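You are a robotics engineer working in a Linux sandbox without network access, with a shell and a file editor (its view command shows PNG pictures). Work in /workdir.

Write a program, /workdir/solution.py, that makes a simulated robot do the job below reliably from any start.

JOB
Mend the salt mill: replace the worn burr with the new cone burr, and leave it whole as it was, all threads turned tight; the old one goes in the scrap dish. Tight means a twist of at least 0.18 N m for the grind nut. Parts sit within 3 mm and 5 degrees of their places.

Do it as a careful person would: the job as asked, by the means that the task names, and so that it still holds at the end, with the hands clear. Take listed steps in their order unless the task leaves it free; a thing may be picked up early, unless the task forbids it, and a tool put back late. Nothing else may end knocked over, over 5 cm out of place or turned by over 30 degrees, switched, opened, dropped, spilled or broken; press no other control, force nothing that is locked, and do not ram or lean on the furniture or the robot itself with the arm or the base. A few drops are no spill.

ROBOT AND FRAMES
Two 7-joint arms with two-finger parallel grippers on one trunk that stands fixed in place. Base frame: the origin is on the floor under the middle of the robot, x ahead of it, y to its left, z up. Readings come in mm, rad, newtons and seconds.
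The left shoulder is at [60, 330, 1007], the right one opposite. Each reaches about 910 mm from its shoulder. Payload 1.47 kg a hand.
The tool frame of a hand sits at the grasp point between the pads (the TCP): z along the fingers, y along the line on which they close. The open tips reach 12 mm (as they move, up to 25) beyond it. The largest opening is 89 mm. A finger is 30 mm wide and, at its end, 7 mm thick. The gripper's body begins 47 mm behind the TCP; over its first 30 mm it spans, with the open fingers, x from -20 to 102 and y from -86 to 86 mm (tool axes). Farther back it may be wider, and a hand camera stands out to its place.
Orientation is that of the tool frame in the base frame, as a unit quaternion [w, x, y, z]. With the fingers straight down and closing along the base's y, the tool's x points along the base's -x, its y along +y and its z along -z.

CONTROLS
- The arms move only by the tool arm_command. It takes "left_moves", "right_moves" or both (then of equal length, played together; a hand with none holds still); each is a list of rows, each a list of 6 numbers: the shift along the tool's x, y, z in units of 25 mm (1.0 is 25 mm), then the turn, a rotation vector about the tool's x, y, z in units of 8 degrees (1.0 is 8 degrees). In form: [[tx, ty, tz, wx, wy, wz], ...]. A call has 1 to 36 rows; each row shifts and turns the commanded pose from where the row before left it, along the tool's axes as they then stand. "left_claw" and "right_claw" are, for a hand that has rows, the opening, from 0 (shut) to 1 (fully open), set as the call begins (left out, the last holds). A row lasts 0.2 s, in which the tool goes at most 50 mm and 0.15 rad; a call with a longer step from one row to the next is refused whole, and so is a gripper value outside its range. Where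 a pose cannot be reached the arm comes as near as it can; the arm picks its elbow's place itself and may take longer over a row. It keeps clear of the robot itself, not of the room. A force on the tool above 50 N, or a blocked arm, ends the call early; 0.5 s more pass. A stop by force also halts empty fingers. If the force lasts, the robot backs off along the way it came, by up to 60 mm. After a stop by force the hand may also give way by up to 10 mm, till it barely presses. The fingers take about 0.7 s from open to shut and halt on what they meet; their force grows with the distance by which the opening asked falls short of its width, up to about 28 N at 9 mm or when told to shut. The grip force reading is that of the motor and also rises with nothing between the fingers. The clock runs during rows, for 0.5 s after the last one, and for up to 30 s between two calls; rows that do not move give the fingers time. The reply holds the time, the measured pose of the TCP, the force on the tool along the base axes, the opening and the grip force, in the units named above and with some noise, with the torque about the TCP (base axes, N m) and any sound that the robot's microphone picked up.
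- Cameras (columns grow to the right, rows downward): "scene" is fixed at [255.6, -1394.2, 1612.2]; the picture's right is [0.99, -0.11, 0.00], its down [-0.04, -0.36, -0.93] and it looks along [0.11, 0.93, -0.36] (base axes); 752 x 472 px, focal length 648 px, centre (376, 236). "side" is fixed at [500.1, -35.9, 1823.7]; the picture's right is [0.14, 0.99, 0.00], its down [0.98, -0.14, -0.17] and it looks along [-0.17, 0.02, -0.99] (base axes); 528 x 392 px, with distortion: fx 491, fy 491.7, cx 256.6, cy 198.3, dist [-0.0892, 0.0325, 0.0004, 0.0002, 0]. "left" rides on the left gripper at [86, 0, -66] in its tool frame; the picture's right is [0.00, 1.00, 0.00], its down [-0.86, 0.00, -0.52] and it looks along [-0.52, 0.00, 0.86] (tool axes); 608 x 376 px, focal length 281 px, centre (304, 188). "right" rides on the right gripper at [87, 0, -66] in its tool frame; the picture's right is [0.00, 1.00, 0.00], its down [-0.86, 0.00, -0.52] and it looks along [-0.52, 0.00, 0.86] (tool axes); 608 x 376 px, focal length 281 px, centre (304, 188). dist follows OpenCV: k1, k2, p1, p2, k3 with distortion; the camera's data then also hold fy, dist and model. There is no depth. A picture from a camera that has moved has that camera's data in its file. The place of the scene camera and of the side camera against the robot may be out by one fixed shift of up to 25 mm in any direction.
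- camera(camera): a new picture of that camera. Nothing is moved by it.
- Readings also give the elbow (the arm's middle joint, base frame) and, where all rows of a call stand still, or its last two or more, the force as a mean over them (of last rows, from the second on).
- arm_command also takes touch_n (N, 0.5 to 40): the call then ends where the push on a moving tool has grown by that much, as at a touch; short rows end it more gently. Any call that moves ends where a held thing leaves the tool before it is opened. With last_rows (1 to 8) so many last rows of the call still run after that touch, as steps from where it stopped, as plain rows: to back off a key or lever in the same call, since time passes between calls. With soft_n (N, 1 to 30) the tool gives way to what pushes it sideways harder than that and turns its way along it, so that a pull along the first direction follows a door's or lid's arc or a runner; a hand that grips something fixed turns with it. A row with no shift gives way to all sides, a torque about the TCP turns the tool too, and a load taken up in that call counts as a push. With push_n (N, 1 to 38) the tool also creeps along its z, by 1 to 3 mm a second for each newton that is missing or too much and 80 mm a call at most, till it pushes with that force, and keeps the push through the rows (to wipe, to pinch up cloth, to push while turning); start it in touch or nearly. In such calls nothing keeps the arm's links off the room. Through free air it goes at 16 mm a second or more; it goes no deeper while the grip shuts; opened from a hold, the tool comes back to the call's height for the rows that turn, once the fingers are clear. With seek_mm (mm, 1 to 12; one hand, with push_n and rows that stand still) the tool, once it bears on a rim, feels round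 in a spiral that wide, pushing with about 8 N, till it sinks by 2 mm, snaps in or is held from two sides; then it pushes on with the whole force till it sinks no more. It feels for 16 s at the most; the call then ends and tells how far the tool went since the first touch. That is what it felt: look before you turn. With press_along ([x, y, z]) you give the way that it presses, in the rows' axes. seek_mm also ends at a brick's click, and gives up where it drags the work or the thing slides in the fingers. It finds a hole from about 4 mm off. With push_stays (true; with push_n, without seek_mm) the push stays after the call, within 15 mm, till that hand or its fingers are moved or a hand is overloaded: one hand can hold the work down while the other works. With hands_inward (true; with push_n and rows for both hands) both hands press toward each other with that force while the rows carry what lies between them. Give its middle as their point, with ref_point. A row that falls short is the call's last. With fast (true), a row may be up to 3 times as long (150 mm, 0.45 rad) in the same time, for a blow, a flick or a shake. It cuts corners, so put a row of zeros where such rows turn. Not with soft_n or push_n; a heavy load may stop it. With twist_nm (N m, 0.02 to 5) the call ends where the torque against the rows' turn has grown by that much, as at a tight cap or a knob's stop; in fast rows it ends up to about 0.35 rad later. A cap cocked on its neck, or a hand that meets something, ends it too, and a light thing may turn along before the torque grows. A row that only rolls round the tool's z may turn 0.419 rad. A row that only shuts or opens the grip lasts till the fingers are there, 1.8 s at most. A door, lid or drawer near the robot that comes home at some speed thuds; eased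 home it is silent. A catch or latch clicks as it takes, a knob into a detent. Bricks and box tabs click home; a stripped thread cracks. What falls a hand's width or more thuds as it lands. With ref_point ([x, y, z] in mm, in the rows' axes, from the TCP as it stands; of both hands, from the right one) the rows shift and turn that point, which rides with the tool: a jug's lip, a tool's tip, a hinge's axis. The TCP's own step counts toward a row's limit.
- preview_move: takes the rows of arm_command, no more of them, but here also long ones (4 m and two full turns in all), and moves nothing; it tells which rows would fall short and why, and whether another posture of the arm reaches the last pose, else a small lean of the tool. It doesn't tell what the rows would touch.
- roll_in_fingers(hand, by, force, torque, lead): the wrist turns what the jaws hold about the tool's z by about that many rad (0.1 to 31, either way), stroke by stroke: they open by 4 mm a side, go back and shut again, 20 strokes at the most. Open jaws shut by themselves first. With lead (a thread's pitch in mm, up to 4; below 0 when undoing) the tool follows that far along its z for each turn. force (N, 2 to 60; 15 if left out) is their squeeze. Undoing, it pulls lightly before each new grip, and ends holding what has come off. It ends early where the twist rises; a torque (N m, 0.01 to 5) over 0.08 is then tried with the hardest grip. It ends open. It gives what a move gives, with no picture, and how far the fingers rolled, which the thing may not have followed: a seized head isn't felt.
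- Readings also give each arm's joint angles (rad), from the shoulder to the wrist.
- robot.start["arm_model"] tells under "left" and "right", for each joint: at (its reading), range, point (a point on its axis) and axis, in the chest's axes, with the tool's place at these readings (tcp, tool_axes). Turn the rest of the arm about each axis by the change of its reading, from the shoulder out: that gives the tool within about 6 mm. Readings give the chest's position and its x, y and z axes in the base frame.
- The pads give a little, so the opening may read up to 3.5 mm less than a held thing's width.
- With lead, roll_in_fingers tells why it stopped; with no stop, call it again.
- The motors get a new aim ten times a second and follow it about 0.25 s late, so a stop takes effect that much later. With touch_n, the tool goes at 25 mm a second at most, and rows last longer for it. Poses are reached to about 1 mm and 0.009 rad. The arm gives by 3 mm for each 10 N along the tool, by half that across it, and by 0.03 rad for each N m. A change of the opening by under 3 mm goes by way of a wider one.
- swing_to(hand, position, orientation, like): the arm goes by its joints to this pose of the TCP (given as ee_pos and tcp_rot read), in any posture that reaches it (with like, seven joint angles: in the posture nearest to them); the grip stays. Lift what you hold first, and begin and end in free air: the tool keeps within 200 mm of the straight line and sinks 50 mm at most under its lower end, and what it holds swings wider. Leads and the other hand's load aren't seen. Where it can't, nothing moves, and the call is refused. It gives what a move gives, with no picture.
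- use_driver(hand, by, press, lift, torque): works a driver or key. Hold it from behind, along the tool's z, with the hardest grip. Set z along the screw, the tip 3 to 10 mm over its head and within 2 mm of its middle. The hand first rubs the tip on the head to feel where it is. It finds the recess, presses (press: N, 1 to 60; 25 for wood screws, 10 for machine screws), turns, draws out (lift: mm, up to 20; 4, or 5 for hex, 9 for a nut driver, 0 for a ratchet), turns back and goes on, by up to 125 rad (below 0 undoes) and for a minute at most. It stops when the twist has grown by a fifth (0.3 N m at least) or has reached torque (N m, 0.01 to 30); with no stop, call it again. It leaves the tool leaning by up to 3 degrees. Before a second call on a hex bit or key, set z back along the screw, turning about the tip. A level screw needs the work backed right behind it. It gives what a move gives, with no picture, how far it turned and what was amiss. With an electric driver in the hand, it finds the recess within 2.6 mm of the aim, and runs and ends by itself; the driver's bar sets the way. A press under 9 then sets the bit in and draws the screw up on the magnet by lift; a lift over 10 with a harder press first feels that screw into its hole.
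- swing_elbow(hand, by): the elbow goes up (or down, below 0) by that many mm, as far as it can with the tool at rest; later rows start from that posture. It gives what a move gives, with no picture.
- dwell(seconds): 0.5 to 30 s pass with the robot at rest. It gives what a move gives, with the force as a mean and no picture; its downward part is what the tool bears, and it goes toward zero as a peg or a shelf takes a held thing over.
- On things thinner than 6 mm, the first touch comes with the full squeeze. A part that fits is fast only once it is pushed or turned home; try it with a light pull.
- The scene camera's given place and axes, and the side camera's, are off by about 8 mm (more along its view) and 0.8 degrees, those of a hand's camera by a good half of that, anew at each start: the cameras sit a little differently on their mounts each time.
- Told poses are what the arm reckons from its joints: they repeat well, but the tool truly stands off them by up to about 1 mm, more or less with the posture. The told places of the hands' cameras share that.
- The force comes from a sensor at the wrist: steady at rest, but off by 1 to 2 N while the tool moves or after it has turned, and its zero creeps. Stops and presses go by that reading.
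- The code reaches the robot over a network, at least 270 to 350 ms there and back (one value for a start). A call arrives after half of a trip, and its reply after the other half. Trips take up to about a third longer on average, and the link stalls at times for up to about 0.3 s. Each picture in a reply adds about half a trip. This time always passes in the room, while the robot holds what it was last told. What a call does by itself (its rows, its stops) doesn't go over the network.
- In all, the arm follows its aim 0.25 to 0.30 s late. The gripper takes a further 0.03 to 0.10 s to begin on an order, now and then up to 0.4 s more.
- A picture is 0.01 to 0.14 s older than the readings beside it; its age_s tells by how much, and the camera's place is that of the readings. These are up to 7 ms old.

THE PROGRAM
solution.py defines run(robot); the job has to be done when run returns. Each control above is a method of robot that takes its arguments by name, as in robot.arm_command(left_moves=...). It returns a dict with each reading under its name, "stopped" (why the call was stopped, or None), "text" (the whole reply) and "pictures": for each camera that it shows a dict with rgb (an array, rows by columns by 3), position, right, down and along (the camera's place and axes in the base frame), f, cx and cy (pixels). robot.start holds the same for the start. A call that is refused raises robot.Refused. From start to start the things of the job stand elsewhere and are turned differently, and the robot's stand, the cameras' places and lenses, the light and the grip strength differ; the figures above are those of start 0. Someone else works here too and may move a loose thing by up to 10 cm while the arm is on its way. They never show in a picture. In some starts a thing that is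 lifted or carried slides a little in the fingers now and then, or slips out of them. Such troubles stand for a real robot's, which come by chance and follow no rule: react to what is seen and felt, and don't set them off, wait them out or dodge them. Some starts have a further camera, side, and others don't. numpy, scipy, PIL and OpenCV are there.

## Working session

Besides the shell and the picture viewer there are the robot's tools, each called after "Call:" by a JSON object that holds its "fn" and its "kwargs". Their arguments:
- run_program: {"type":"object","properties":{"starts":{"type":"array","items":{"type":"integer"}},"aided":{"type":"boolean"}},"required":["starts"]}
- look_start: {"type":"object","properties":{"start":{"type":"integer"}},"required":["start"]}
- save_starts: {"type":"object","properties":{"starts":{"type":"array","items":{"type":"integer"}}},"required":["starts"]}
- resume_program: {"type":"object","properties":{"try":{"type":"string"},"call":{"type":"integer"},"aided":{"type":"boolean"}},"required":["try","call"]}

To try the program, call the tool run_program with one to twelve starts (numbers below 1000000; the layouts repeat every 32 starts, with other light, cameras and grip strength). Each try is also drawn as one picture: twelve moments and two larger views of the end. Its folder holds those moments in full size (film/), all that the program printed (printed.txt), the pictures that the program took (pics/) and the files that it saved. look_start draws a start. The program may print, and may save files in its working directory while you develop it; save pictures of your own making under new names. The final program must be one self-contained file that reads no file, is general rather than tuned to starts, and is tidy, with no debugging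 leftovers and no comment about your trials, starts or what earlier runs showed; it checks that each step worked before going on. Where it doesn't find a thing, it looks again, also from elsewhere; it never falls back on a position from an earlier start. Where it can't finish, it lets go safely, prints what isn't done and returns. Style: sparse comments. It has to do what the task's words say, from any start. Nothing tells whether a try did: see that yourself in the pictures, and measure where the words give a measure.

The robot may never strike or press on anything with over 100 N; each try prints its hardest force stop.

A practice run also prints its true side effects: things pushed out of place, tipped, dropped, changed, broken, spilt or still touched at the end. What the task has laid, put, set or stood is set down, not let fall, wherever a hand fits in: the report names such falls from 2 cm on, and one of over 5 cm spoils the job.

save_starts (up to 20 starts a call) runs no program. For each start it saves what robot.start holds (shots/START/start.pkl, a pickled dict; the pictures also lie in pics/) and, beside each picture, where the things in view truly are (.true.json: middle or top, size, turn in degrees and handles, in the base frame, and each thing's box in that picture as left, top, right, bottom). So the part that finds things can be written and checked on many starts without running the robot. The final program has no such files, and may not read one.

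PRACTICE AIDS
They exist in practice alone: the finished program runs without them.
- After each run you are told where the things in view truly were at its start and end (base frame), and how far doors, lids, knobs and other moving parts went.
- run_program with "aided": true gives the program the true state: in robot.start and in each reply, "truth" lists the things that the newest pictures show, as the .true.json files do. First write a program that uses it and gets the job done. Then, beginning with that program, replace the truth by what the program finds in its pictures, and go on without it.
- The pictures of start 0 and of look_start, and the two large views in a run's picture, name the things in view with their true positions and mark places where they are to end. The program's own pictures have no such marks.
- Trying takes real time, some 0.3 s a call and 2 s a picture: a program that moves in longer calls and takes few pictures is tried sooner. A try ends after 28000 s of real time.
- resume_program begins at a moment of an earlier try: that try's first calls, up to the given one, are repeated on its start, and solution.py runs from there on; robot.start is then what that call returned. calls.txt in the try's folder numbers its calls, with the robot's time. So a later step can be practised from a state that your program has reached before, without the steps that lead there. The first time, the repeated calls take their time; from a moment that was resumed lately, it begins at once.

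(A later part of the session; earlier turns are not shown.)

```bash
cd /workdir && sed -n 800,1250p main.py
```

```text
            self.holding = True
            holder.go(place + 130 * back + 50 * UP)
            holder.go(place + 75 * back)
            if self.mill_in_place():
                holder.go(place, step=15)
                holder.settle()
                if self.mill_in_place():
                    holder.grip(0)
                    if abs(holder.read('grip_width') - 55) < 4.5:
                        self.centre_on_mill()
                        return
            self.release_mill()
        raise Stuck('the mill could not be taken hold of')

    def release_mill(self):
        if self.holding:
            holder, back = self.holder, -heading(self.holder.yaw)
            holder.grip(OPEN)
            holder.go(holder.goal + 75 * back, step=20)
            holder.go(holder.goal + 40 * back + 100 * UP)
            self.park_holder()
            self.holding = False

    def take(self, part, pose):
        """Shuts the fingers on a part; tells whether they have it."""
        self.hand.grip(0)
        if self.hand.grips(part):
            self.hand.load = part
            self.note_held(pose)
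        return self.hand.load is part

    def note_held(self, pose):
        self.in_hand = Pose(self.hand.axes.T @ (pose.middle - self.hand.pos), self.hand.axes.T @ pose.axis)

    def held(self):
        return Pose(self.hand.pos + self.hand.axes @ self.in_hand.middle, self.hand.axes @ self.in_hand.axis)

    def underside(self):
        pose = self.held()
        return pose.middle[2] - depth(self.hand.load, pose.axis) - COUNTER

    def carrying_pose(self, xy, height, yaw, pitch=0.0):
        """The TCP that brings the underside of the carried part to a height over a place."""
        axes = tool_axes(yaw, pitch)
        return at(xy, height + depth(self.hand.load, axes @ self.in_hand.axis)) - axes @ self.in_hand.middle

    def let_go(self, part):
        hand = self.hand
        hand.load = None
        hand.grip(2 * part.radius + 18)
        hand.go(hand.goal + (32 + part.height / 2) * UP, step=15)

    def check_grip(self):
        """Follows the carried part where it has slid in the fingers."""
        part, view, pose = self.hand.load, self.look(), self.held()
        edges = face(part) if upright(pose) else outline(part, pose.axis, view.eye - pose.middle)
        spot, score = view.fit(edges, pose.middle, 2)
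        if score < LIKELY or apart(spot, pose.middle) > 1.2:
            fits = [view.fit(edges, pose.middle - drop * UP, 7) for drop in np.arange(-12, FINGERTIP - part.sink, 0.5)]
            spot, score = max(fits, key=lambda fit: fit[1] - 0.03 * apart(fit[0], pose.middle))
            if score > LIKELY:
                self.note_held(Pose(spot, pose.axis))
        return view

    def pick(self, part, erect=False):
        """Grips a loose part, with a fresh look at each stage of the approach; gives the turn that is to follow."""
        hand, width, pose = self.hand, 2 * part.radius + 22, None
        for _ in range(8):
            if pose is None:
                self.travel(at(self.loose[part].middle, CRUISE), hand.yaw, width=width)
                pose = self.find(part)
            yaw, pitch, turn = self.best_grasp(part, pose, erect)
            looking = min(pitch, 0) if turn else pitch
            above = grasp(part, pose, yaw, looking) + (2 * depth(part, pose.axis) + 5) * UP
            above[2] = min(above[2], COUNTER + 2 * depth(part, pose.axis) + 33)
            if apart(hand.goal, above) < 3 and abs(hand.yaw - yaw) < 1:
                hand.go(above, yaw, looking, width)
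            else:
                self.travel(above, yaw, looking, width)
            view = self.look()
            seen = self.sight(part, view, pose, 10)
            seen = seen and self.right_way_up(part, view, seen)
            if seen and seen.axis @ pose.axis < 0:
                pose = self.loose[part] = seen
                continue
            seen = self.sight(part, view, pose, 10)
            if seen and apart(seen.middle, pose.middle) < 6 and self.close_on(part, seen, yaw, pitch, turn):
                del self.loose[part]
                return turn
            hand.go(hand.goal + 45 * UP, width=width, step=15, wait=3)
            self.pause(2)
            pose = None
        raise Stuck(f'the {part.name} could not be picked up')

    def close_on(self, part, pose, yaw, pitch, turn):
        """Comes down over a part and takes it, unless something is in the way or it has gone."""
        hand, tcp = self.hand, grasp(part, pose, yaw, pitch, turn)
        if pitch != hand.pitch:
            hand.go([*tcp[:2], hand.goal[2]], yaw, pitch)
        if hand.go(tcp, step=5, touch_n=4)['stopped'] and hand.pos[2] > tcp[2] + 2:
            return False
        hand.settle()
        again = self.sight(part, self.look(), pose, 7)
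        if not again or apart(again.middle, pose.middle) > (5 if turn else 2.5) or not self.take(part, pose):
            return False
        gripped = self.sight(part, self.look(), pose, 4) if upright(pose) else None
        self.in_hand.middle[1] = hand.axes[:, 1] @ (gripped.middle - hand.pos) if gripped else 0
        return True

    def set_down(self, xy, floor):
        """Lowers the carried part and lets go of it, if it touches where the floor should be."""
        hand, part = self.hand, self.hand.load
        for height, step, force in ((14, 5, 4), (-12, 3, 2)):
            if hand.go(self.carrying_pose(xy, floor + height, hand.yaw, hand.pitch), step=step, touch_n=force)['stopped']:
                if self.underside() > floor + 10:
                    self.check_grip()
                if self.underside() <= floor + 10:
                    self.loose[part] = on_counter(part, xy, self.held().axis)
                    self.let_go(part)
                    return True
                break
        hand.go(hand.goal + 30 * UP, step=10)
        return False

    def park(self, part):
        hand = self.hand
        for _ in range(4):
            xy, yaw = self.free_spot(part)
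            self.travel(self.carrying_pose(xy, 56, yaw, hand.pitch), yaw, hand.pitch)
            if self.set_down(xy, 0):
                return
            self.room = np.minimum(self.room, apart(self.spots, xy) - 20)
        raise Stuck(f'the {part.name} could not be set down')

    def turn_over(self, part, turn):
        """Turns the gripped part just over the counter, about the line on which the fingers close."""
        hand, xy = self.hand, self.held().middle
        hand.go(hand.goal + 20 * UP, step=10)
        hand.go(self.carrying_pose(xy, 20, hand.yaw, hand.pitch + turn), pitch=hand.pitch + turn)
        if not self.set_down(xy, 0):
            self.park(part)

    def fetch(self, part):
        """Ends with the part upright in an upright hand, after turning it or moving it to a better place if need be."""
        self.release_mill()
        self.centre_on_mill()
        for _ in range(10):
            turn = self.pick(part, erect=True)
            if turn:
                self.turn_over(part, turn)
            elif self.hand.pitch or not upright(self.held()):
                self.park(part)
            else:
                return
        raise Stuck(f'the {part.name} could not be stood upright')

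    def recover(self):
        """Finds out where a part that slipped out has come to lie."""
        hand, part = self.hand, self.hand.load
        hand.load, fell_at = None, hand.pos
        self.travel(at(fell_at, CRUISE), hand.yaw, width=OPEN)
        self.pause(2)
        self.release_mill()
        self.stack = [other for other in self.stack if other is not part]
        if apart(fell_at, self.mill) < 15 and self.height_on_mill(part) is not None:
            self.stack.append(part)
            return
        self.loose[part] = on_counter(part, fell_at)
        if part is not WORN:
            self.find(part)

    # The steps of the job

    def seated(self, part):
        return Pose(at(self.mill, self.top_height(part) - part.height / 2), UP)

    def grip_on_mill(self, part):
        self.travel(at(self.mill, CRUISE), WORK_YAW, width=2 * part.radius + 18)
        self.hand.go(grasp(part, self.seated(part), WORK_YAW, 0), step=15)
        self.hand.settle()
        if not self.take(part, self.seated(part)):
            raise Stuck(f'the {part.name} could not be gripped on the mill')

    def lift_off(self, part):
        hand = self.hand
        hand.go(hand.goal + 20 * UP, step=3, loaded=True)
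        hand.go(at(hand.goal, self.cruise), step=12, loaded=True)
        self.stack.remove(part)

    def remove_cap(self):
        if CAP in self.stack:
            self.hold_mill()
            self.lettering = self.look().lettering(self.seated(CAP).middle)
            self.grip_on_mill(CAP)
            self.lift_off(CAP)
            self.park(CAP)

    def stroke(self, top, sense, **options):
        """Takes a new grip on the nut and turns it, following the thread; sense 1 undoes it."""
        hand = self.hand
        hand.go(at(self.mill, top + NUT.sink), WORK_YAW - sense * STROKE / 2, width=40, wait=2)
        hand.grip(0)
        if not hand.grips(NUT):
            raise Stuck('the grind nut could not be gripped on the mill')
        rise = sense * THREAD_PITCH * STROKE / 360
        return hand.go(hand.goal + rise * UP, WORK_YAW + sense * STROKE / 2, loaded=True, **options)

    def remove_nut(self):
        if NUT not in self.stack:
            return
        if self.holding:
            self.centre_on_mill()
        else:
            self.hold_mill()
        self.travel(at(self.mill, NUT_HOME + NUT.sink + 12), WORK_YAW - STROKE / 2, width=40)
        for _ in range(26):
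            self.stroke(NUT_HOME + THREAD_PITCH * min(self.undone, THREAD_TURNS), 1)
            self.undone += STROKE / 360
            if self.undone > THREAD_TURNS and self.hand.comes_loose(4.0):
                self.hand.load, self.in_hand = NUT, Pose((NUT.sink + NUT.height / 2) * UP, -UP)
                self.lift_off(NUT)
                self.park(NUT)
                return
        raise Stuck('the grind nut did not come off')

    def locate_dish(self):
        views = []
        for view in self.look_round(self.dish):
            views.append(view)
            found = find_dish(views, self.dish, 200)
            if found is not None:
                self.dish = found
                return view
        raise Stuck('the scrap dish was lost from sight')

    def worn_burr_in_dish(self):
        spots = grid(at(self.dish, 20), 42, 2.0)[..., None, :] + rings([4, 8], count=6)
        return share([self.look()], rusty, spots).max() > 0.8

    def scrap_worn_burr(self):
        if WORN in self.stack:
            if self.holding:
                self.centre_on_mill()
            else:
                self.hold_mill()
            self.grip_on_mill(WORN)
            self.lift_off(WORN)
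            self.release_mill()
        else:
            self.locate_dish()
            if self.worn_burr_in_dish():
                del self.loose[WORN]
                return
            self.pick(WORN)
        for _ in range(4):
            self.locate_dish()
            _, yaw, pitch = self.settings(self.dish, DISH_HEIGHT, LEANS)[0]
            self.travel(self.carrying_pose(self.dish, DISH_HEIGHT + 25, yaw, pitch), yaw, pitch)
            below = at(self.dish, DISH_FLOOR) + rings([30, 38])
            if share([self.look()], black, below) > 0.4 and self.set_down(self.dish, DISH_FLOOR):
                break
            self.pause(2)
        else:
            raise Stuck('the worn burr could not be set down in the scrap dish')
        del self.loose[WORN]
        if not self.worn_burr_in_dish():
            raise Stuck('the worn burr is not seen in the scrap dish')

    def cap_yaw(self, view):
        """The yaw at which the carried cap reads as it did on the mill."""
        turn = likeness(self.lettering, view.lettering(self.held().middle)).argmax()
        middle = self.hand.bearing(self.mill) - 180
        return middle + np.clip((self.hand.yaw + turn - middle + 180) % 360 - 180, -160, 160)

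    def lower_onto_mill(self, part):
        """Sets the carried part on the mill, trying a little to each side while it rests on the rim."""
        hand = self.hand
        self.travel(at(self.mill, self.cruise), WORK_YAW)
        view = self.check_grip()
        yaw = self.cap_yaw(view) if part is CAP else WORK_YAW
        for ahead, aside in ((0, 0), (1, 0), (-1, 0), (0, 1), (0, -1), (2, 0), (-2, 0), (1.5, 1.5), (-1.5, -1.5),
                             (1.5, -1.5), (-1.5, 1.5), (3, 0), (-3, 0), (4.5, 0), (-4.5, 0)):
            spot = self.sight_mill(view, 5)
            if spot is None or apart(spot, self.mill) > 3:
                self.centre_on_mill()
            xy = at(self.mill) + ahead * heading(yaw) + aside * heading(yaw + 90)
            hand.go(self.carrying_pose(xy, max(self.underside(), part.rim + 3), yaw), yaw)
            if not hand.go(self.carrying_pose(xy, part.rim + 3, yaw), step=5, touch_n=3)['stopped']:
                hand.settle()
                hand.go(self.carrying_pose(xy, part.rest - 4, yaw), step=2.5, touch_n=2)
            hand.push(5)
            if self.underside() > part.rest + 1.5:
                self.check_grip()
            if self.underside() < part.rim - 3:
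                self.mill = self.held().middle[:2]
                self.stack.append(part)
                return
            hand.go(hand.pos + 8 * UP, step=4)
            view = self.check_grip()
        raise Stuck(f'the {part.name} would not go onto the mill')

    def bring_to_mill(self, part):
        """Ends with the part gripped on the mill."""
        if part in self.stack:
            self.centre_on_mill()
            self.grip_on_mill(part)
        else:
            self.fetch(part)
            self.lower_onto_mill(part)

    def height_after_release(self, part):
        """Lets go of a part on the mill and gives how high it then lies; None if it has fallen off."""
        self.let_go(part)
        height = self.height_on_mill(part)
        if height is None:
            self.stack.remove(part)
            self.loose[part] = on_counter(part, self.mill)
        return height

    def place_on_mill(self, part):
        """Brings a part onto the shaft, and sees that it lies as low as it should."""
        hand = self.hand
        for _ in range(3):
            self.bring_to_mill(part)
            for _ in range(4):
                if self.underside() > part.rest + 1.5:
                    hand.push(6, 8)
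            hand.go(loaded=True)
            height = self.height_after_release(part)
            if height is not None and abs(height - part.rest - part.height) < 4.5:
                return
        raise Stuck(f'the {part.name} does not sit properly on the mill')

    def twist_home(self):
        """Turns the seated nut on in small steps until the fingers slip; gives the greatest twist felt."""
        hand, greatest = self.hand, 0.0

        def twist():
            return (hand.read('ft_torque')[2] - self.holder.read('ft_torque')[2]) / 2

        hand.go(at(self.mill, NUT_HOME + NUT.sink), WORK_YAW + 50, width=40, wait=2, rest=2)
        zero = twist()
        hand.grip(0)
        for _ in range(25):
            hand.go(yaw=hand.yaw - 4, loaded=True)
            felt = twist() - zero
            greatest = max(greatest, felt)
            if greatest > 0.38 or greatest > 0.26 and felt < greatest - 0.05:
                break
        return greatest

    def tighten_nut(self):
        self.hold_mill()
        top = NUT.rest + NUT.height
        self.travel(at(self.mill, top + NUT.sink + 12), WORK_YAW + STROKE / 2, width=40)
        for _ in range(30):
            stopped = self.stroke(top, -1, twist_nm=0.15)['stopped']
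            top = max(top - THREAD_PITCH * STROKE / 360, NUT_HOME)
            if stopped and top < NUT_HOME + 1 and self.twist_home() > 0.26:
                break
        else:
            raise Stuck('the grind nut did not come tight')
        self.let_go(NUT)
        height = self.height_on_mill(NUT)
        if height is None or height > NUT_HOME + 3.5:
            raise Stuck('the grind nut is not screwed right down')
        self.undone = 0.0

    def replace_cap(self):
        hand = self.hand
        for force in (18, 22, 26, 30):
            self.bring_to_mill(CAP)
            heard = hand.push(force, 8).get('heard')
            hand.go(loaded=True)
            fast = 'snap' in str(heard) or not hand.comes_loose(2.5)
            if not fast:
                hand.push(5)
            height = self.height_after_release(CAP)
            if fast and height is not None and height < self.top_height(CAP) + 1.8:
                return
        raise Stuck('the cap did not snap on')

    def do(self, step):
        for _ in range(5):
            try:
                return step()
            except Dropped:
                self.recover()
        raise Stuck('parts keep slipping out of the fingers')

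    def withdraw(self):
        """Puts down whatever is carried and takes both hands away."""
        hand = self.hand
        try:
            if hand.load and hand.load not in self.stack:
                self.park(hand.load)
        except Dropped:
            pass
        hand.load = None
        hand.grip(min(hand.read('grip_width') + 16, OPEN))
        self.travel(at((400, -350), 280), -100)
        self.release_mill()


def run(robot):
    job = Job(robot)
    steps = [('find the mill, the dish and the new burr', job.survey),
             ('take the cap off', job.remove_cap),
             ('unscrew the grind nut', job.remove_nut),
             ('put the worn burr in the scrap dish', job.scrap_worn_burr),
             ('fit the new burr', lambda: job.place_on_mill(NEW)),
             ('set the grind nut on', lambda: job.place_on_mill(NUT)),
             ('tighten the grind nut', job.tighten_nut),
             ('put the cap back', job.replace_cap)]
    try:
        while steps:
            job.do(steps[0][1])
            steps.pop(0)
        print('The mill is mended.')
    except (Stuck, robot.Refused) as trouble:
        print(f'Stopped: {trouble}. Not done: ' + '; '.join(name for name, _ in steps) + '.')
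    try:
        job.withdraw()
    except (Stuck, robot.Refused) as trouble:
        print(f'The hands could not be taken clear: {trouble}.')
```

```bash
cd /workdir && cat dev.py && cat mk.py && cat b2.py && cat tl.py && cat ed.py && cat data.py
```

```text
# ---- practice logger ----
import json as _json, functools as _ft, traceback as _tb
_T, _LOG, _OUT = {}, [], open('dev.txt', 'w')
_NAMES = {CAP: 'mill cap', NUT: 'grind nut', WORN: 'worn burr', NEW: 'cone burr'}
_J = [None]
np.set_printoptions(precision=1, suppress=True, linewidth=200)

def _say(*a):
    print(f"[{_J[0].readings['time']:.0f}]" if _J[0] else '', *a, file=_OUT, flush=True)

def _top(part):
    o = _T.get(_NAMES[part])
    return None if o is None else np.array(o['centre'], float)

class _Robot:
    def __init__(s, r):
        s._r, s.start, s.Refused, s.rel, s.n = r, r.start, r.Refused, None, 0
        s.note(r.start)
    def note(s, r):
        t = r.get('truth') or []
        j = _J[0]
        for o in (t.get('things', []) if isinstance(t, dict) else t):
            old = _T.get(o['name']); _T[o['name']] = o
            if 'centre' not in o or not j: continue
            if j.hand.load and o['name'] == _NAMES[j.hand.load] and 'right_ee_pos' in r:
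                ax = Rotation.from_quat(np.roll(r['right_tcp_rot'], -1)).as_matrix()
                rel = ax.T @ (np.array(o['centre']) - r['right_ee_pos'])
                if s.rel is not None and s.rel[0] == o['name'] and np.abs(rel - s.rel[1]).max() > 2.2:
                    _say('SLID', o['name'], s.rel[1], rel, 'tilt', o['tilt'], 'tcp', r['right_ee_pos']); s.rel = None
                if s.rel is None or s.rel[0] != o['name']: s.rel = (o['name'], rel)
            elif old and np.linalg.norm(np.array(o['centre'][:2]) - old['centre'][:2]) > 4 and o['name'] in (*_NAMES.values(), 'salt mill', 'scrap dish'):
                _say('MOVED', o['name'], old['centre'], o['centre'], 'tilt', o['tilt'])
        if j and not j.hand.load: s.rel = None
        if r.get('heard'): _say('heard', r['heard'])
        st = r.get('stopped')
        if st and 'changed by' not in st and 'torque grew' not in st: _say('STOP', st[:160])
        return r
    def __getattr__(s, k):
        def f(**kw):
            s.n += 1
            try: return s.note(getattr(s._r, k)(**kw))
            except s.Refused as e:
                _say('REFUSED', k, str(e)[:200]); raise
        return f

def _wrap(cls, name, after=None, before=None):
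    fn = getattr(cls, name)
    @_ft.wraps(fn)
    def w(self, *a, **k):
        if before: before(self, *a)
        r = fn(self, *a, **k)
        if after: after(self, r, *a)
        return r
    setattr(cls, name, w)

def _err(xy, name):
    return (np.array(xy[:2]) - _T[name]['centre'][:2]) if name in _T else np.array(xy[:2])

def _look(j, v):
    st = [f.name for f in _tb.extract_stack() if f.name not in ('w', '_look', 'do', 'run', '<lambda>', '_run')][-3:]
    _LOG.append(dict(tag='/'.join(st), cam='right', call=j.robot.n, time=j.readings['time'], pos=j.readings['right_ee_pos'], rot=j.readings['right_tcp_rot'], width=j.readings['right_grip_width'],
                     held=j.hand.load and j.hand.load.name, mount=list(j.mount), mill=None if j.mill is None else list(j.mill), truth={n: o for n, o in _T.items() if n in (*_NAMES.values(), 'salt mill', 'scrap dish')}))
    _json.dump(_LOG, open('log.json', 'w'))

def _inhand(j):
    t = _top(j.hand.load)
    return (j.hand.load.name, 'in_hand', j.in_hand.middle, j.in_hand.axis, 'true', None if t is None else j.hand.axes.T @ (t - j.hand.pos), _tilt(j.hand.load))
def _tilt(p): return _T.get(_NAMES[p], {}).get('tilt'), _T.get(_NAMES[p], {}).get('yaw')
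def _pose(p, r): return (p.name, None, 'true', _top(p), _tilt(p)) if r is None else (p.name, r.middle, r.axis, 'err', _err(r.middle, _NAMES[p]), _tilt(p))

_wrap(Job, '__init__', lambda j, r, *a: _J.__setitem__(0, j))
_wrap(Job, 'look', _look)
_wrap(Job, 'calibrate', lambda j, r, *a: _say('calib', r, j.mount[:3], np.degrees(j.mount[3:]), _err(j.mill, 'salt mill')))
_wrap(Job, 'survey', lambda j, r: _say('survey dish', _err(j.dish, 'scrap dish'), 'burr', _err(j.loose[NEW].middle, 'cone burr'), 'clutter', len(j.clutter)))
_wrap(Job, 'centre_on_mill', lambda j, r: _say('  mill', _err(j.mill, 'salt mill'), 'tilt', _T.get('salt mill', {}).get('tilt')))
_wrap(Job, 'hold_mill', lambda j, r: _say('held', j.holder.read('grip_width'), round(j.holder.yaw), j.holder.read('contact_force')))
_wrap(Job, 'height_on_mill', lambda j, r, p: _say('  height', p.name, r, None if _top(p) is None else _top(p)[2] - 890 + p.height / 2))
_wrap(Job, 'examine', lambda j, r, p, xy: _say('  examine', np.array(xy[:2]), *_pose(p, r)))
_wrap(Job, 'right_way_up', lambda j, r, p, v, q: r.axis @ q.axis < 0 and _say('  OTHER END', *_pose(p, r)))
_wrap(Job, 'close_on', lambda j, r, p, *a: r or _say('  NOT TAKEN', j.hand.read('grip_width'), j.hand.pos))
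_wrap(Job, 'turn_over', lambda j, r, p, t: _say('TURNED', *_pose(p, j.loose[p]), 'call', j.robot.n))
_wrap(Job, 'best_grasp', lambda j, r, p, *a: _say('  angles', p.name, np.array(r)))
_wrap(Job, 'pick', lambda j, r, p, *a: _say('picked', *_inhand(j)))
_wrap(Job, 'check_grip', lambda j, r: _say('  grip', *_inhand(j)))
_wrap(Job, 'park', lambda j, r, p: _say('parked', p.name, *_pose(p, j.loose[p])))
_wrap(Job, 'let_go', before=lambda j, p: j.hand.load and _say('  let go', p.name, round(j.underside(), 1), j.hand.read('contact_force')))
_wrap(Job, 'locate_dish', lambda j, r: _say('  dish', _err(j.dish, 'scrap dish')))
_wrap(Job, 'twist_home', lambda j, r: _say('twist', round(r, 2), round(j.hand.yaw), _T.get('grind nut', {}).get('centre')))
_wrap(Job, 'stroke', lambda j, r, t, s, **k: r['stopped'] and _say('  stroke stop', round(t, 1), round(j.hand.yaw), j.hand.read('ft_torque')))
_wrap(Job, 'cap_yaw', lambda j, r, v: _say('  cap yaw', round(r)))
_wrap(Job, 'recover', lambda j, r: _say('RECOVER', [p.name for p in j.stack], {p.name: v.middle for p, v in j.loose.items()}))
_wrap(Job, 'do', before=lambda j, s: _say('STEP', s.__name__, 'call', j.robot.n))
_wrap(Arm, 'comes_loose', lambda a, r, *x: _say('  loose', r, round(_J[0].undone, 1)))
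_wrap(Arm, 'push', lambda a, r, f, *x: a.load and _say('  push', f, 'from', _B[0], 'to', round(_J[0].underside(), 1), a.read('contact_force'), 'true off', None if _top(a.load) is None or 'salt mill' not in _T else a.axes[:2, :2].T @ _err(_top(a.load), 'salt mill')),
      before=lambda a, *x: a.load and _B.__setitem__(0, round(_J[0].underside(), 1)))
_B = [0]
def _go(a, r, *x):
    if not r['stopped'] and np.linalg.norm(a.pos - a.goal) > 4: _say('  short', a.side, a.goal, a.pos, round(a.yaw), round(a.pitch), a.read('joint angles'))
_wrap(Arm, 'go', _go)
_run = run
def run(robot):
    _run(_Robot(robot))
    _say('END', {n: (_T[n]['centre'], _T[n]['yaw'], _T[n]['tilt']) for n in ('salt mill', 'mill cap', 'worn burr') if n in _T})
"""mk.py BODYFILE RUN:CALL ... : solution.py = main + dev + a run() that rebuilds the Job's state for the matching case and runs the body"""
import sys,json,pickle,re,numpy as np,base64,zlib,os
from tl import *
body=open(sys.argv[1]).read(); cases={}
for arg in sys.argv[2:]:
    run,call=arg.split(':'); call=int(call)
    cache=f'/tmp/case_{run}_{call}.pkl'
    if not os.path.exists(cache):
        s=int(run.split('start')[1]); st=pickle.load(open(f'shots/{s%32}/start.pkl','rb'))
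        t=[float(l.split()[1]) for l in open(f'runs/{run}/calls.txt') if l.split()[0]==str(call)][0]
        A=data.load(f'runs/{run}'); e=[e for e in A if e['call']<=call][-1]; T={k:v['centre'] for k,v in e['truth'].items()}
        m=np.array(e['mount']); V=[view(x,m) for x in A[:9]]; T0={k:v['centre'] for k,v in A[8]['truth'].items()}
        sp,room,cl=map_counter(V,(620,-100),[(*T0['salt mill'][:2],29,155),(*T0['scrap dish'][:2],64,20),(*T0['cone burr'][:2],15,26)])
        pickle.dump(dict(name=arg,t=t,mount=e['mount'],mill=e['mill'],T=T,room=room.astype(int).tolist(),cl=cl.tolist(),chest=list(map(float,st['chest position'])),
            model={k:dict(point=[list(map(float,p)) for p in st['arm_model'][k]['point']]) for k in ('left','right')}),open(cache,'wb'))
    cases[arg]=pickle.load(open(cache,'rb'))
src=open('main.py').read()+open('dev.py').read()+f'''
def run(robot):
    import base64,zlib,pickle
    C=min(pickle.loads(zlib.decompress(base64.b64decode({base64.b64encode(zlib.compress(pickle.dumps(list(cases.values()))))!r}))),key=lambda c:abs(c['t']-robot.start['time']))
    case=C['name']; T0=C['T']
    robot.start.setdefault('arm_model', C['model']); robot.start.setdefault('chest position', C['chest'])
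    j = Job(_Robot(robot)); h = j.hand
    j.mount[:] = C['mount']; j.mill = np.array(C['mill']); j.dish = np.array(T0['scrap dish'][:2])
    j.spots,j.room,j.clutter=grid(at((620,-100)),(350,480),5.0),np.array(C['room'],float),np.array(C['cl']).reshape(-1,4)
    h.yaw = WORK_YAW; h.sync()
    if j.holder.pos[2] < 1000: j.holder.pitch = HOLD_PITCH; j.holding = True
    j.stack=[p for p in (WORN,NEW,NUT,CAP) if _NAMES[p] in T0 and apart(T0[_NAMES[p]],j.mill)<8 and T0[_NAMES[p]][2]>990]
    j.loose={{p:on_counter(p,T0[_NAMES[p]]) for p in (NEW,NUT,CAP) if _NAMES[p] in T0 and T0[_NAMES[p]][2]<930}}
    print(case,robot.start['time'])
'''+''.join('    '+l+'\n' for l in body.split('\n'))
open('solution.py','w').write(src)
j.look()
p=j.find(CAP); j.travel(at(p.middle,82),WORK_YAW,width=78); v=j.look(); j.lettering=v.lettering(j.sight(CAP,v,p,5).middle)
_wrap(Arm,'go',lambda a,r,*x: a.load and _say('     at',round(a.pitch),a.pos,'rel',a.axes.T@(_top(a.load)-a.pos),_tilt(a.load),a.read('grip_width')))
def spoil(part):
    pose=j.find(part)
    yaw,pitch,turn=j.best_grasp(part,Pose(pose.middle,-pose.axis),True)
    assert turn
    j.travel(grasp(part,pose,yaw,pitch,turn)+55*UP,yaw,pitch,2*part.radius+22)
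    if j.close_on(part,pose,yaw,pitch,turn):
        del j.loose[part]; j.turn_over(part,turn)
def erect(part):
    for _ in range(5):
        turn=j.pick(part,True)
        if turn: j.turn_over(part,turn)
        elif upright(j.held()): j.set_down(j.held().middle,0); return
        else: j.park(part)
for part,n in ((NUT,2),(CAP,2),(NEW,2)):
    _say('======',part.name)
    try:
        for _ in range(n): j.do(lambda:spoil(part))
        j.do(lambda:erect(part))
    except (Stuck,Dropped,AssertionError) as e: _say('FAIL',repr(e)); h.load=None; h.grip(80)
from main import *; import data, pickle, time, cv2
from montage import montage
np.set_printoptions(precision=2,suppress=True,linewidth=200)
def view(e,m=None): return View(data.pic(e),np.array(e['pos']),e['axes'],e['width'],np.array(e['mount']) if m is None else m)
def tr(e,n): return np.array(e['truth'][n]['centre'],float)
def final_mount(L): return np.array(L[-1]['mount'])
NAMES={CAP:'mill cap',NUT:'grind nut',WORN:'worn burr',NEW:'cone burr'}
def draw(e,v,part,pose,size=None,out=240):
    im=cv2.imread(e['file']); p=v.project(pose.middle)
    size=size or int(3.6*part.radius*v.focal/np.linalg.norm(v.eye-pose.middle))+6; z=out/size
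    c=cv2.resize(cv2.getRectSubPix(im,(size,size),tuple(map(float,p))),(out,out),interpolation=cv2.INTER_CUBIC)
    for q in v.project(pose.middle+outline(part,pose.axis,v.eye-pose.middle)[:,:3]):
        q=(q-p+size/2)*z-0.5; cv2.circle(c,(int(round(q[0])),int(round(q[1]))),1,(0,255,0),-1)
    return c
def sub(*pairs, file='main.py'):
    s=open(file).read()
    for a,b in zip(pairs[::2],pairs[1::2]):
        assert s.count(a)==1,(s.count(a),a)
        s=s.replace(a,b)
    open(file,'w').write(s)
def between(a,b,new,file='main.py'):
    s=open(file).read(); assert s.count(a)==1,(s.count(a),a); i=s.index(a); j=s.index(b,i+1)
    open(file,'w').write(s[:i]+new+s[j:])
import json,glob,cv2,numpy as np,os
from scipy.spatial.transform import Rotation
RUNS=['runs/015_start1']+[f'runs/017_start{s}' for s in (0,2,4,5,7,8,9,10,11,12,13)]
def load(run):
    L=json.load(open(run+'/log.json'))
    fs=sorted(f for f in glob.glob(run+'/pics/*.png') if not os.path.basename(f).startswith('000_') and f.endswith(('right.png','left.png')))
    if len(fs)==len(L)+1: fs=fs[1:]
    assert len(fs)==len(L),(run,len(fs),len(L))
    for e,f in zip(L,fs):
        e['file']=f; e['meta']=json.load(open(f[:-4]+'.json')); e['axes']=Rotation.from_quat(np.roll(e['rot'],-1)).as_matrix()
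    return L
def pick(run,tag,cam='right'): return [e for e in load(run) if e['tag']==tag and e['cam']==cam]
def pic(e):
    d={k:(np.array(v) if isinstance(v,list) else v) for k,v in e['meta'].items()}
    d['rgb']=cv2.imread(e['file'])[:,:,::-1].copy(); return d
```

```bash
cd /workdir && ls runs | tail -30 && ls runs/033* && grep -n "======" runs/033*/dev.txt && sed -n '/====== new burr/,$p' runs/033*/dev.txt | cut -c1-220 | head -90
```

```text
020_start0
021_start0
022_start0
023_start14
023_start15
023_start16
023_start17
023_start18
023_start19
024_start14
024_start15
024_start17
024_start18
024_start19
024_start20
024_start21
024_start22
024_start23
024_start24
024_start25
024_start26
025_start23
026_start16
027_start23
028_start16
029_start16
030_start16
031_start16
032_start16
033_start26
calls.txt
dev.txt
film
film.png
log.json
pics
printed.txt
solution.py
2:[322] ====== grind nut
31:[396] ====== cap
70:[587] ====== new burr
[587] ====== new burr
[587] STEP <lambda> call 144
[594]   examine [ 421. -144.] new burr [ 420.5 -143.5  903. ] [0. 0. 1.] err [-0.5  0.5] (0, 79.0)
[594]   angles new burr [-142.6  -60.    90. ]
[609]      at -60 [ 411.6 -150.1  937.9] rel [-6.9  1.5 17.8] (1, 80.0) 27.9
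[613]      at 30 [ 433.2 -134.6  936.1] rel [-7.   0.7 16.9] (90, 127.0) 27.9
[614]      at 30 [ 432.4 -134.6  929.9] rel [-7.4  0.5 16.8] (90, 127.0) 27.9
[616]      at 30 [ 432.7 -134.4  918.5] rel [-7.4  0.5 17.5] (90, 127.0) 27.9
[616]   let go new burr 2.5 [0.2, 0.1, 0.4]
[619] TURNED new burr [ 420.3 -143.3  904.3] [0.8 0.6 0. ] err [-0.7  0.7] (90, 127.0) call 161
[619] STEP <lambda> call 161
[626]   examine [ 420.3 -143.3] new burr [ 420.8 -143.3  904.3] [0.8 0.6 0. ] err [-0.2  0.7] (90, 127.0)
[626]   angles new burr [-144.8  -60.    90. ]
[645]      at -60 [ 410.2 -150.1  937.9] rel [-5.9  1.3 17.6] (90, 126.0) 27.9
[648]      at 30 [ 432.3 -135.3  936.5] rel [-6.   1.2 16.6] (179, 171.0) 27.9
[650]      at 30 [ 432.3 -134.   929.1] rel [-6.5  0.9 17.7] (179, 171.0) 27.9
[652]      at 30 [ 432.3 -133.5  918.7] rel [-5.8  1.1 16.7] (179, 171.0) 27.9
[652]   let go new burr 3.0 [0.2, 0.0, 0.4]
[654] TURNED new burr [ 420.3 -142.6  903.1] [ 0.  0. -1.] err [-1.7  0.4] (180, 169.0) call 180
[654] STEP <lambda> call 180
[662]   examine [ 420.3 -142.6] new burr [ 420.8 -142.6  903. ] [-0. -0. -1.] err [-1.2  0.4] (180, 169.0)
[662]   angles new burr [-142.6  -60.    90. ]
[680] picked new burr in_hand [-6.1  0.  17.7] [-0.9  0.   0.5] true [-4.7  1.2 20. ] (180, 170.0)
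[682]      at -60 [ 408.3 -150.   937.7] rel [-4.4  1.4 19.8] (180, 170.0) 27.9
[685]      at 30 [ 428.9 -134.   936.7] rel [-4.2  1.2 19.4] (90, 127.0) 27.9
[686]      at 30 [ 429.6 -134.3  930.6] rel [-4.5  0.5 19.5] (90, 127.0) 27.9
[688]      at 30 [ 429.7 -134.2  918.8] rel [-4.6  0.5 19.7] (90, 127.0) 27.9
[688]   let go new burr 2.2 [0.1, 0.0, 0.4]
[691] TURNED new burr [ 418.2 -142.7  904.3] [-0.8 -0.6  0. ] err [-0.8 -0.7] (90, 128.0) call 201
[699]   examine [ 418.2 -142.7] new burr [ 417.7 -142.2  904.3] [-0.7 -0.7  0. ] err [-1.3 -0.2] (90, 128.0)
[699]   angles new burr [-137.2  -60.    90. ]
[715]   NOT TAKEN 50.4 [ 403.5 -154.   917.2]
[730]   examine [ 417.7 -142.2] new burr [ 417.7 -142.2  904.3] [-0.7 -0.7  0. ] err [-1.3 -0.2] (90, 128.0)
[730]   angles new burr [-137.2  -60.    90. ]
[746]   NOT TAKEN 50.4 [ 402.7 -154.5  917.6]
[760]   examine [ 417.7 -142.2] new burr [ 417.7 -142.2  904.3] [-0.7 -0.7  0. ] err [-1.3 -0.2] (90, 128.0)
[760]   angles new burr [-137.2  -60.    90. ]
[776]   NOT TAKEN 50.4 [ 402.4 -153.8  917.7]
[790]   examine [ 417.7 -142.2] new burr [ 417.7 -142.2  904.3] [-0.7 -0.7  0. ] err [-1.3 -0.2] (90, 128.0)
[790]   angles new burr [-137.2  -60.    90. ]
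[806]   NOT TAKEN 50.4 [ 402.3 -153.9  917.6]
[821]   examine [ 417.7 -142.2] new burr [ 417.7 -142.2  904.3] [-0.7 -0.7  0. ] err [-1.3 -0.2] (90, 128.0)
[821]   angles new burr [-137.2  -60.    90. ]
[837]   NOT TAKEN 50.4 [ 402.8 -154.4  918.1]
[852]   examine [ 417.7 -142.2] new burr [ 417.7 -141.7  904.3] [-0.7 -0.7  0. ] err [-1.3  0.3] (90, 128.0)
[852]   angles new burr [-137.2  -60.    90. ]
[864]   NOT TAKEN 50.4 [ 402.7 -154.2  917.7]
[878]   examine [ 417.7 -141.7] new burr [ 417.7 -142.2  904.3] [-0.7 -0.7  0. ] err [-1.3 -0.2] (90, 128.0)
[878]   angles new burr [-137.2  -60.    90. ]
[894]   NOT TAKEN 50.4 [ 401.8 -154.9  917.8]
[909]   examine [ 417.7 -142.2] new burr [ 417.7 -142.2  904.3] [-0.7 -0.7  0. ] err [-1.3 -0.2] (90, 128.0)
[909]   angles new burr [-137.2  -60.    90. ]
[924]   NOT TAKEN 50.4 [ 402.9 -153.4  917.1]
[930] FAIL Stuck('the new burr could not be picked up')
```

```bash
cd /workdir && sed -n '1,/====== new burr/p' runs/033*/dev.txt | cut -c1-220 | head -150; cat t17.py; cat kin.py
```

```text
[317]   examine [ 511. -361.] cap [ 510.5 -360.5  915. ] [0. 0. 1.] err [-0.5  0.5] (0, -39.0)
[322] ====== grind nut
[322] STEP <lambda> call 9
[330]   examine [ 451. -440.] grind nut [ 450.  -440.5  897. ] [0. 0. 1.] err [-1.  -0.5] (0, -42.0)
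[330]   angles grind nut [-215.8  -60.    90. ]
[350]      at -60 [ 440.3 -432.5  937.3] rel [-11.5  -0.8  22.7] (1, -42.0) 27.5
[353]   short right [ 467.7 -452.4  936.3] [ 464.  -449.5  936. ] -216 30 [-3.063, -0.84, 2.32, 1.274, -2.578, -1.653, 3.026]
[353]      at 30 [ 464.  -449.5  936. ] rel [-12.4   0.   22.1] (82, -73.0) 27.5
[354]   short right [ 467.7 -452.4  930.3] [ 462.7 -449.4  934.9] -216 30 [-3.06, -0.84, 2.316, 1.283, -2.576, -1.649, 3.023]
[354]      at 30 [ 462.7 -449.4  934.9] rel [-12.2  -0.1  21.9] (82, -74.0) 27.5
[357]      at 30 [ 463.4 -450.8  920.1] rel [-12.1  -0.6  22.1] (82, -74.0) 27.5
[357]   let go grind nut 0.6 [-0.3, -0.3, 0.7]
[357] MOVED grind nut [448.0, -439.0, 904.0] [455.0, -433.0, 904.0] tilt 90
[360]   short right [ 463.4 -450.8  959.1] [ 463.  -449.3  921.1] -216 30 [-3.056, -0.881, 2.295, 1.283, -2.545, -1.651, 3.0]
[360] TURNED grind nut [ 450.5 -439.7  903.9] [ 0.8 -0.6  0.1] err [-4.5 -6.7] (90, -126.0) call 29
[360] STEP <lambda> call 29
[361]   short right [ 463.4 -450.8 1086. ] [ 462.3 -448.3  922. ] -216 30 [-3.051, -0.876, 2.29, 1.29, -2.546, -1.649, 3.0]
[362]   short right [ 450.5 -439.7 1086. ] [ 460.7 -448.   925.1] -233 0 [-3.049, -0.876, 2.285, 1.288, -2.545, -1.663, 3.007]
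[367]   examine [ 450.5 -439.7] grind nut None true [ 455. -433.  904.] (90, -126.0)
[371]   short right [ 450.5 -439.7 1140. ] [ 449.  -439.2 1124.9] -143 0 [-3.056, -0.363, 2.583, 1.168, -2.951, -1.658, 2.077]
[373]   short right [ 450.  100. 1140.] [ 447.5 -233.1 1130.1] 0 0 [-2.721, -0.318, 2.88, 1.171, -3.063, -1.655, 1.719]
[376]   short right [ 450. -100. 1140.] [ 446.8 -219.7 1131.5] 0 0 [-2.698, -0.325, 2.885, 1.155, -3.053, -1.656, 0.979]
[379]   short right [ 450. -300. 1140.] [ 445.9 -247.3 1134.3] -21 0 [-2.744, -0.297, 2.866, 1.189, -3.058, -1.653, 0.262]
[381]   short right [ 670.   35. 1086.] [ 450.5 -239.7 1132.3] -143 0 [-2.693, -0.316, 2.813, 1.171, -3.042, -1.649, 0.445]
[384]   short right [ 670.   35. 1086.] [ 454.1 -233.6 1131.6] -233 0 [-2.724, -0.333, 2.876, 1.143, -3.061, -1.655, 1.101]
[384]   examine [670.  35.] grind nut None true [ 455. -433.  904.] (90, -126.0)
[390]   short right [ 525. -325. 1086.] [ 461.  -245.2 1126.9] -233 0 [-2.749, -0.353, 2.861, 1.133, -3.054, -1.651, 2.965]
[392]   short right [ 525. -325. 1086.] [ 461.9 -246.4 1127. ] -143 0 [-2.702, -0.363, 2.78, 1.127, -3.026, -1.656, 3.079]
[392]   examine [ 525. -325.] grind nut [ 537.  -344.5  903.6] [-1. -0.  0.] err [82.  88.5] (90, -126.0)
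[392] FAIL Stuck('the grind nut cannot be reached')
[396] ====== cap
[396] STEP <lambda> call 50
[401]   examine [ 510.5 -360.5] cap [ 509.  -360.5  915. ] [0. 0. 1.] err [-2.   0.5] (0, -39.0)
[401]   angles cap [-153.9  -60.    90. ]
[409]   short right [ 501.4 -364.2 1086. ] [ 507.1 -360.9 1082.3] -154 -60 [-2.697, -0.609, 2.129, 1.112, -2.628, -1.644, 3.079]
[425]      at -60 [ 501.6 -364.5  939.7] rel [ 1.4  1.5 11.8] (1, -39.0) 56.1
[430]      at 30 [ 511.8 -357.6  946.9] rel [ 0.3  0.  11.3] (90, -64.0) 56.1
[431]      at 30 [ 513.3 -357.6  940.7] rel [ 0.6  0.3 10.9] (90, -64.0) 56.1
[433]      at 30 [ 512.3 -358.   928.1] rel [ 0.5  0.8 11.3] (90, -64.0) 56.1
[433]   let go cap 1.5 [0.2, 0.0, 0.0]
[433] MOVED mill cap [508.0, -361.0, 918.0] [511.0, -366.0, 918.0] tilt 90
[436] TURNED cap [ 508.6 -359.6  917.9] [ 0.9  0.4 -0. ] err [-2.4  6.4] (90, -64.0) call 69
[436] STEP <lambda> call 69
[443]   examine [ 508.6 -359.6] cap [ 509.6 -366.1  917.9] [-0.9 -0.4  0. ] err [-1.4 -0.1] (90, -64.0)
[443]   angles cap [-153.6   30.   -90. ]
[458]   NOT TAKEN 77.9 [ 514.1 -364.   926.5]
[458] STEP <lambda> call 78
[468]   examine [ 509.6 -366.1] cap [ 510.1 -366.6  917.9] [-0.9 -0.4  0. ] err [-0.9 -0.6] (90, -64.0)
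[468]   angles cap [-153.6  -60.    90. ]
[480]   OTHER END cap [ 508.1 -365.2  917.9] [ 0.9  0.4 -0. ] err [-2.9  0.8] (90, -64.0)
[480]   angles cap [-153.6   30.   -90. ]
[497]   NOT TAKEN 77.9 [ 514.3 -363.9  926.6]
[512]   examine [ 508.1 -365.2] cap [ 509.6 -366.2  917.9] [-0.9 -0.4  0. ] err [-1.4 -0.2] (90, -64.0)
[512]   angles cap [-153.6  -60.    90. ]
[524]   OTHER END cap [ 508.2 -365.2  917.9] [ 0.9  0.4 -0. ] err [-2.8  0.8] (90, -64.0)
[524]   angles cap [-153.6   30.   -90. ]
[543] picked cap in_hand [-0.1  0.  10.1] [ 0.9  0.  -0.5] true [1.3 0.4 9.2] (90, -64.0)
[544]      at 30 [ 513.9 -364.3  946.7] rel [1.4 0.2 9.2] (90, -64.0) 55.2
[548]      at -60 [ 501.6 -371.3  939.9] rel [ 1.4  2.1 10.1] (1, -27.0) 55.2
[549]      at -60 [ 501.2 -369.7  933.9] rel [ 1.6  1.9 10.6] (0, -27.0) 55.2
[552]      at -60 [ 501.2 -369.5  918.6] rel [ 1.8  2.1 10.4] (0, -27.0) 55.2
[552]   let go cap -1.6 [-0.1, -0.3, 0.2]
[555] TURNED cap [ 509.3 -366.4  915.1] [0. 0. 1.] err [-0.7  0.6] (0, -27.0) call 124
[564]   examine [ 509.3 -366.4] cap [ 509.8 -366.9  915. ] [0. 0. 1.] err [-0.2  0.1] (0, -27.0)
[564]   angles cap [-154.7    0.     0. ]
[579] picked cap in_hand [-0.3 -0.6 12.9] [ 0.  0. -1.] true [-0.3  0.4 12.9] (0, -27.0)
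[582]      at 0 [ 509.8 -366.4  942.1] rel [ 0.   0.6 13.1] (0, -27.0) 55.6
[584]      at 0 [ 509.7 -366.7  927.8] rel [-0.2  1.3 12.8] (0, -27.0) 55.6
[584]   let go cap -0.3 [0.0, 0.0, 0.2]
[587] ====== new burr
from tl import *
L=data.load('runs/033_start26'); ims=[];lab=[]
for part,t0,t1,yaw in ((NUT,365,385,-36),(CAP,436,500,26),(NEW,619,646,37),(NEW,691,716,218)):
  for e in L:
    if t0<e['time']<t1 and NAMES[part] in e['truth'] and apart(e['pos'],tr(e,NAMES[part]))<60:
        v=view(e); c=tr(e,NAMES[part])
        pose,s=recognise([v],part,c,5,[heading(yaw)]); p2,s2=recognise([v],part,c,8,[heading(yaw+180)])
        ims.append(draw(e,v,part,pose)); lab.append(f"{e['time']:.0f} {e['tag'][-8:]} {s:.2f} opp {s2:.2f}")
montage(ims[:20],'v/a.png',5,1,lab)
import numpy as np
from scipy.spatial.transform import Rotation as Rot
from scipy.optimize import least_squares
class Kin:
    def __init__(s,m,chest=(0,0,1007)):
        s.q0=np.array(m['at']); s.lo,s.hi=np.array(m['range']).T
        s.pt=np.array(m['point'])+chest; s.ax=np.array(m['axis']); s.ax/=np.linalg.norm(s.ax,axis=1)[:,None]
        s.tcp=np.array(m['tcp'])+chest; s.R=np.array(m['tool_axes']).T
    def fk(s,q,full=False):
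        R=np.eye(3);t=np.zeros(3);P=[]
        for i in range(7):
            P.append(R@s.pt[i]+t)
            Ri=Rot.from_rotvec(s.ax[i]*(q[i]-s.q0[i])).as_matrix()
            t=R@(s.pt[i]-Ri@s.pt[i])+t; R=R@Ri
        p=R@s.tcp+t
        return (p,R@s.R,np.array(P)) if full else (p,R@s.R)
    def ik(s,p,R,q,w=1.0):
        q=np.clip(q,s.lo+.06,s.hi-.06)
        def f(x):
            a,B=s.fk(x); return np.r_[a-p,200*Rot.from_matrix(B@R.T).as_rotvec(),w*(x-q)]
        r=least_squares(f,q,bounds=(s.lo+.05,s.hi-.05),max_nfev=60)
        return r.x,np.linalg.norm(r.fun[:6])
```

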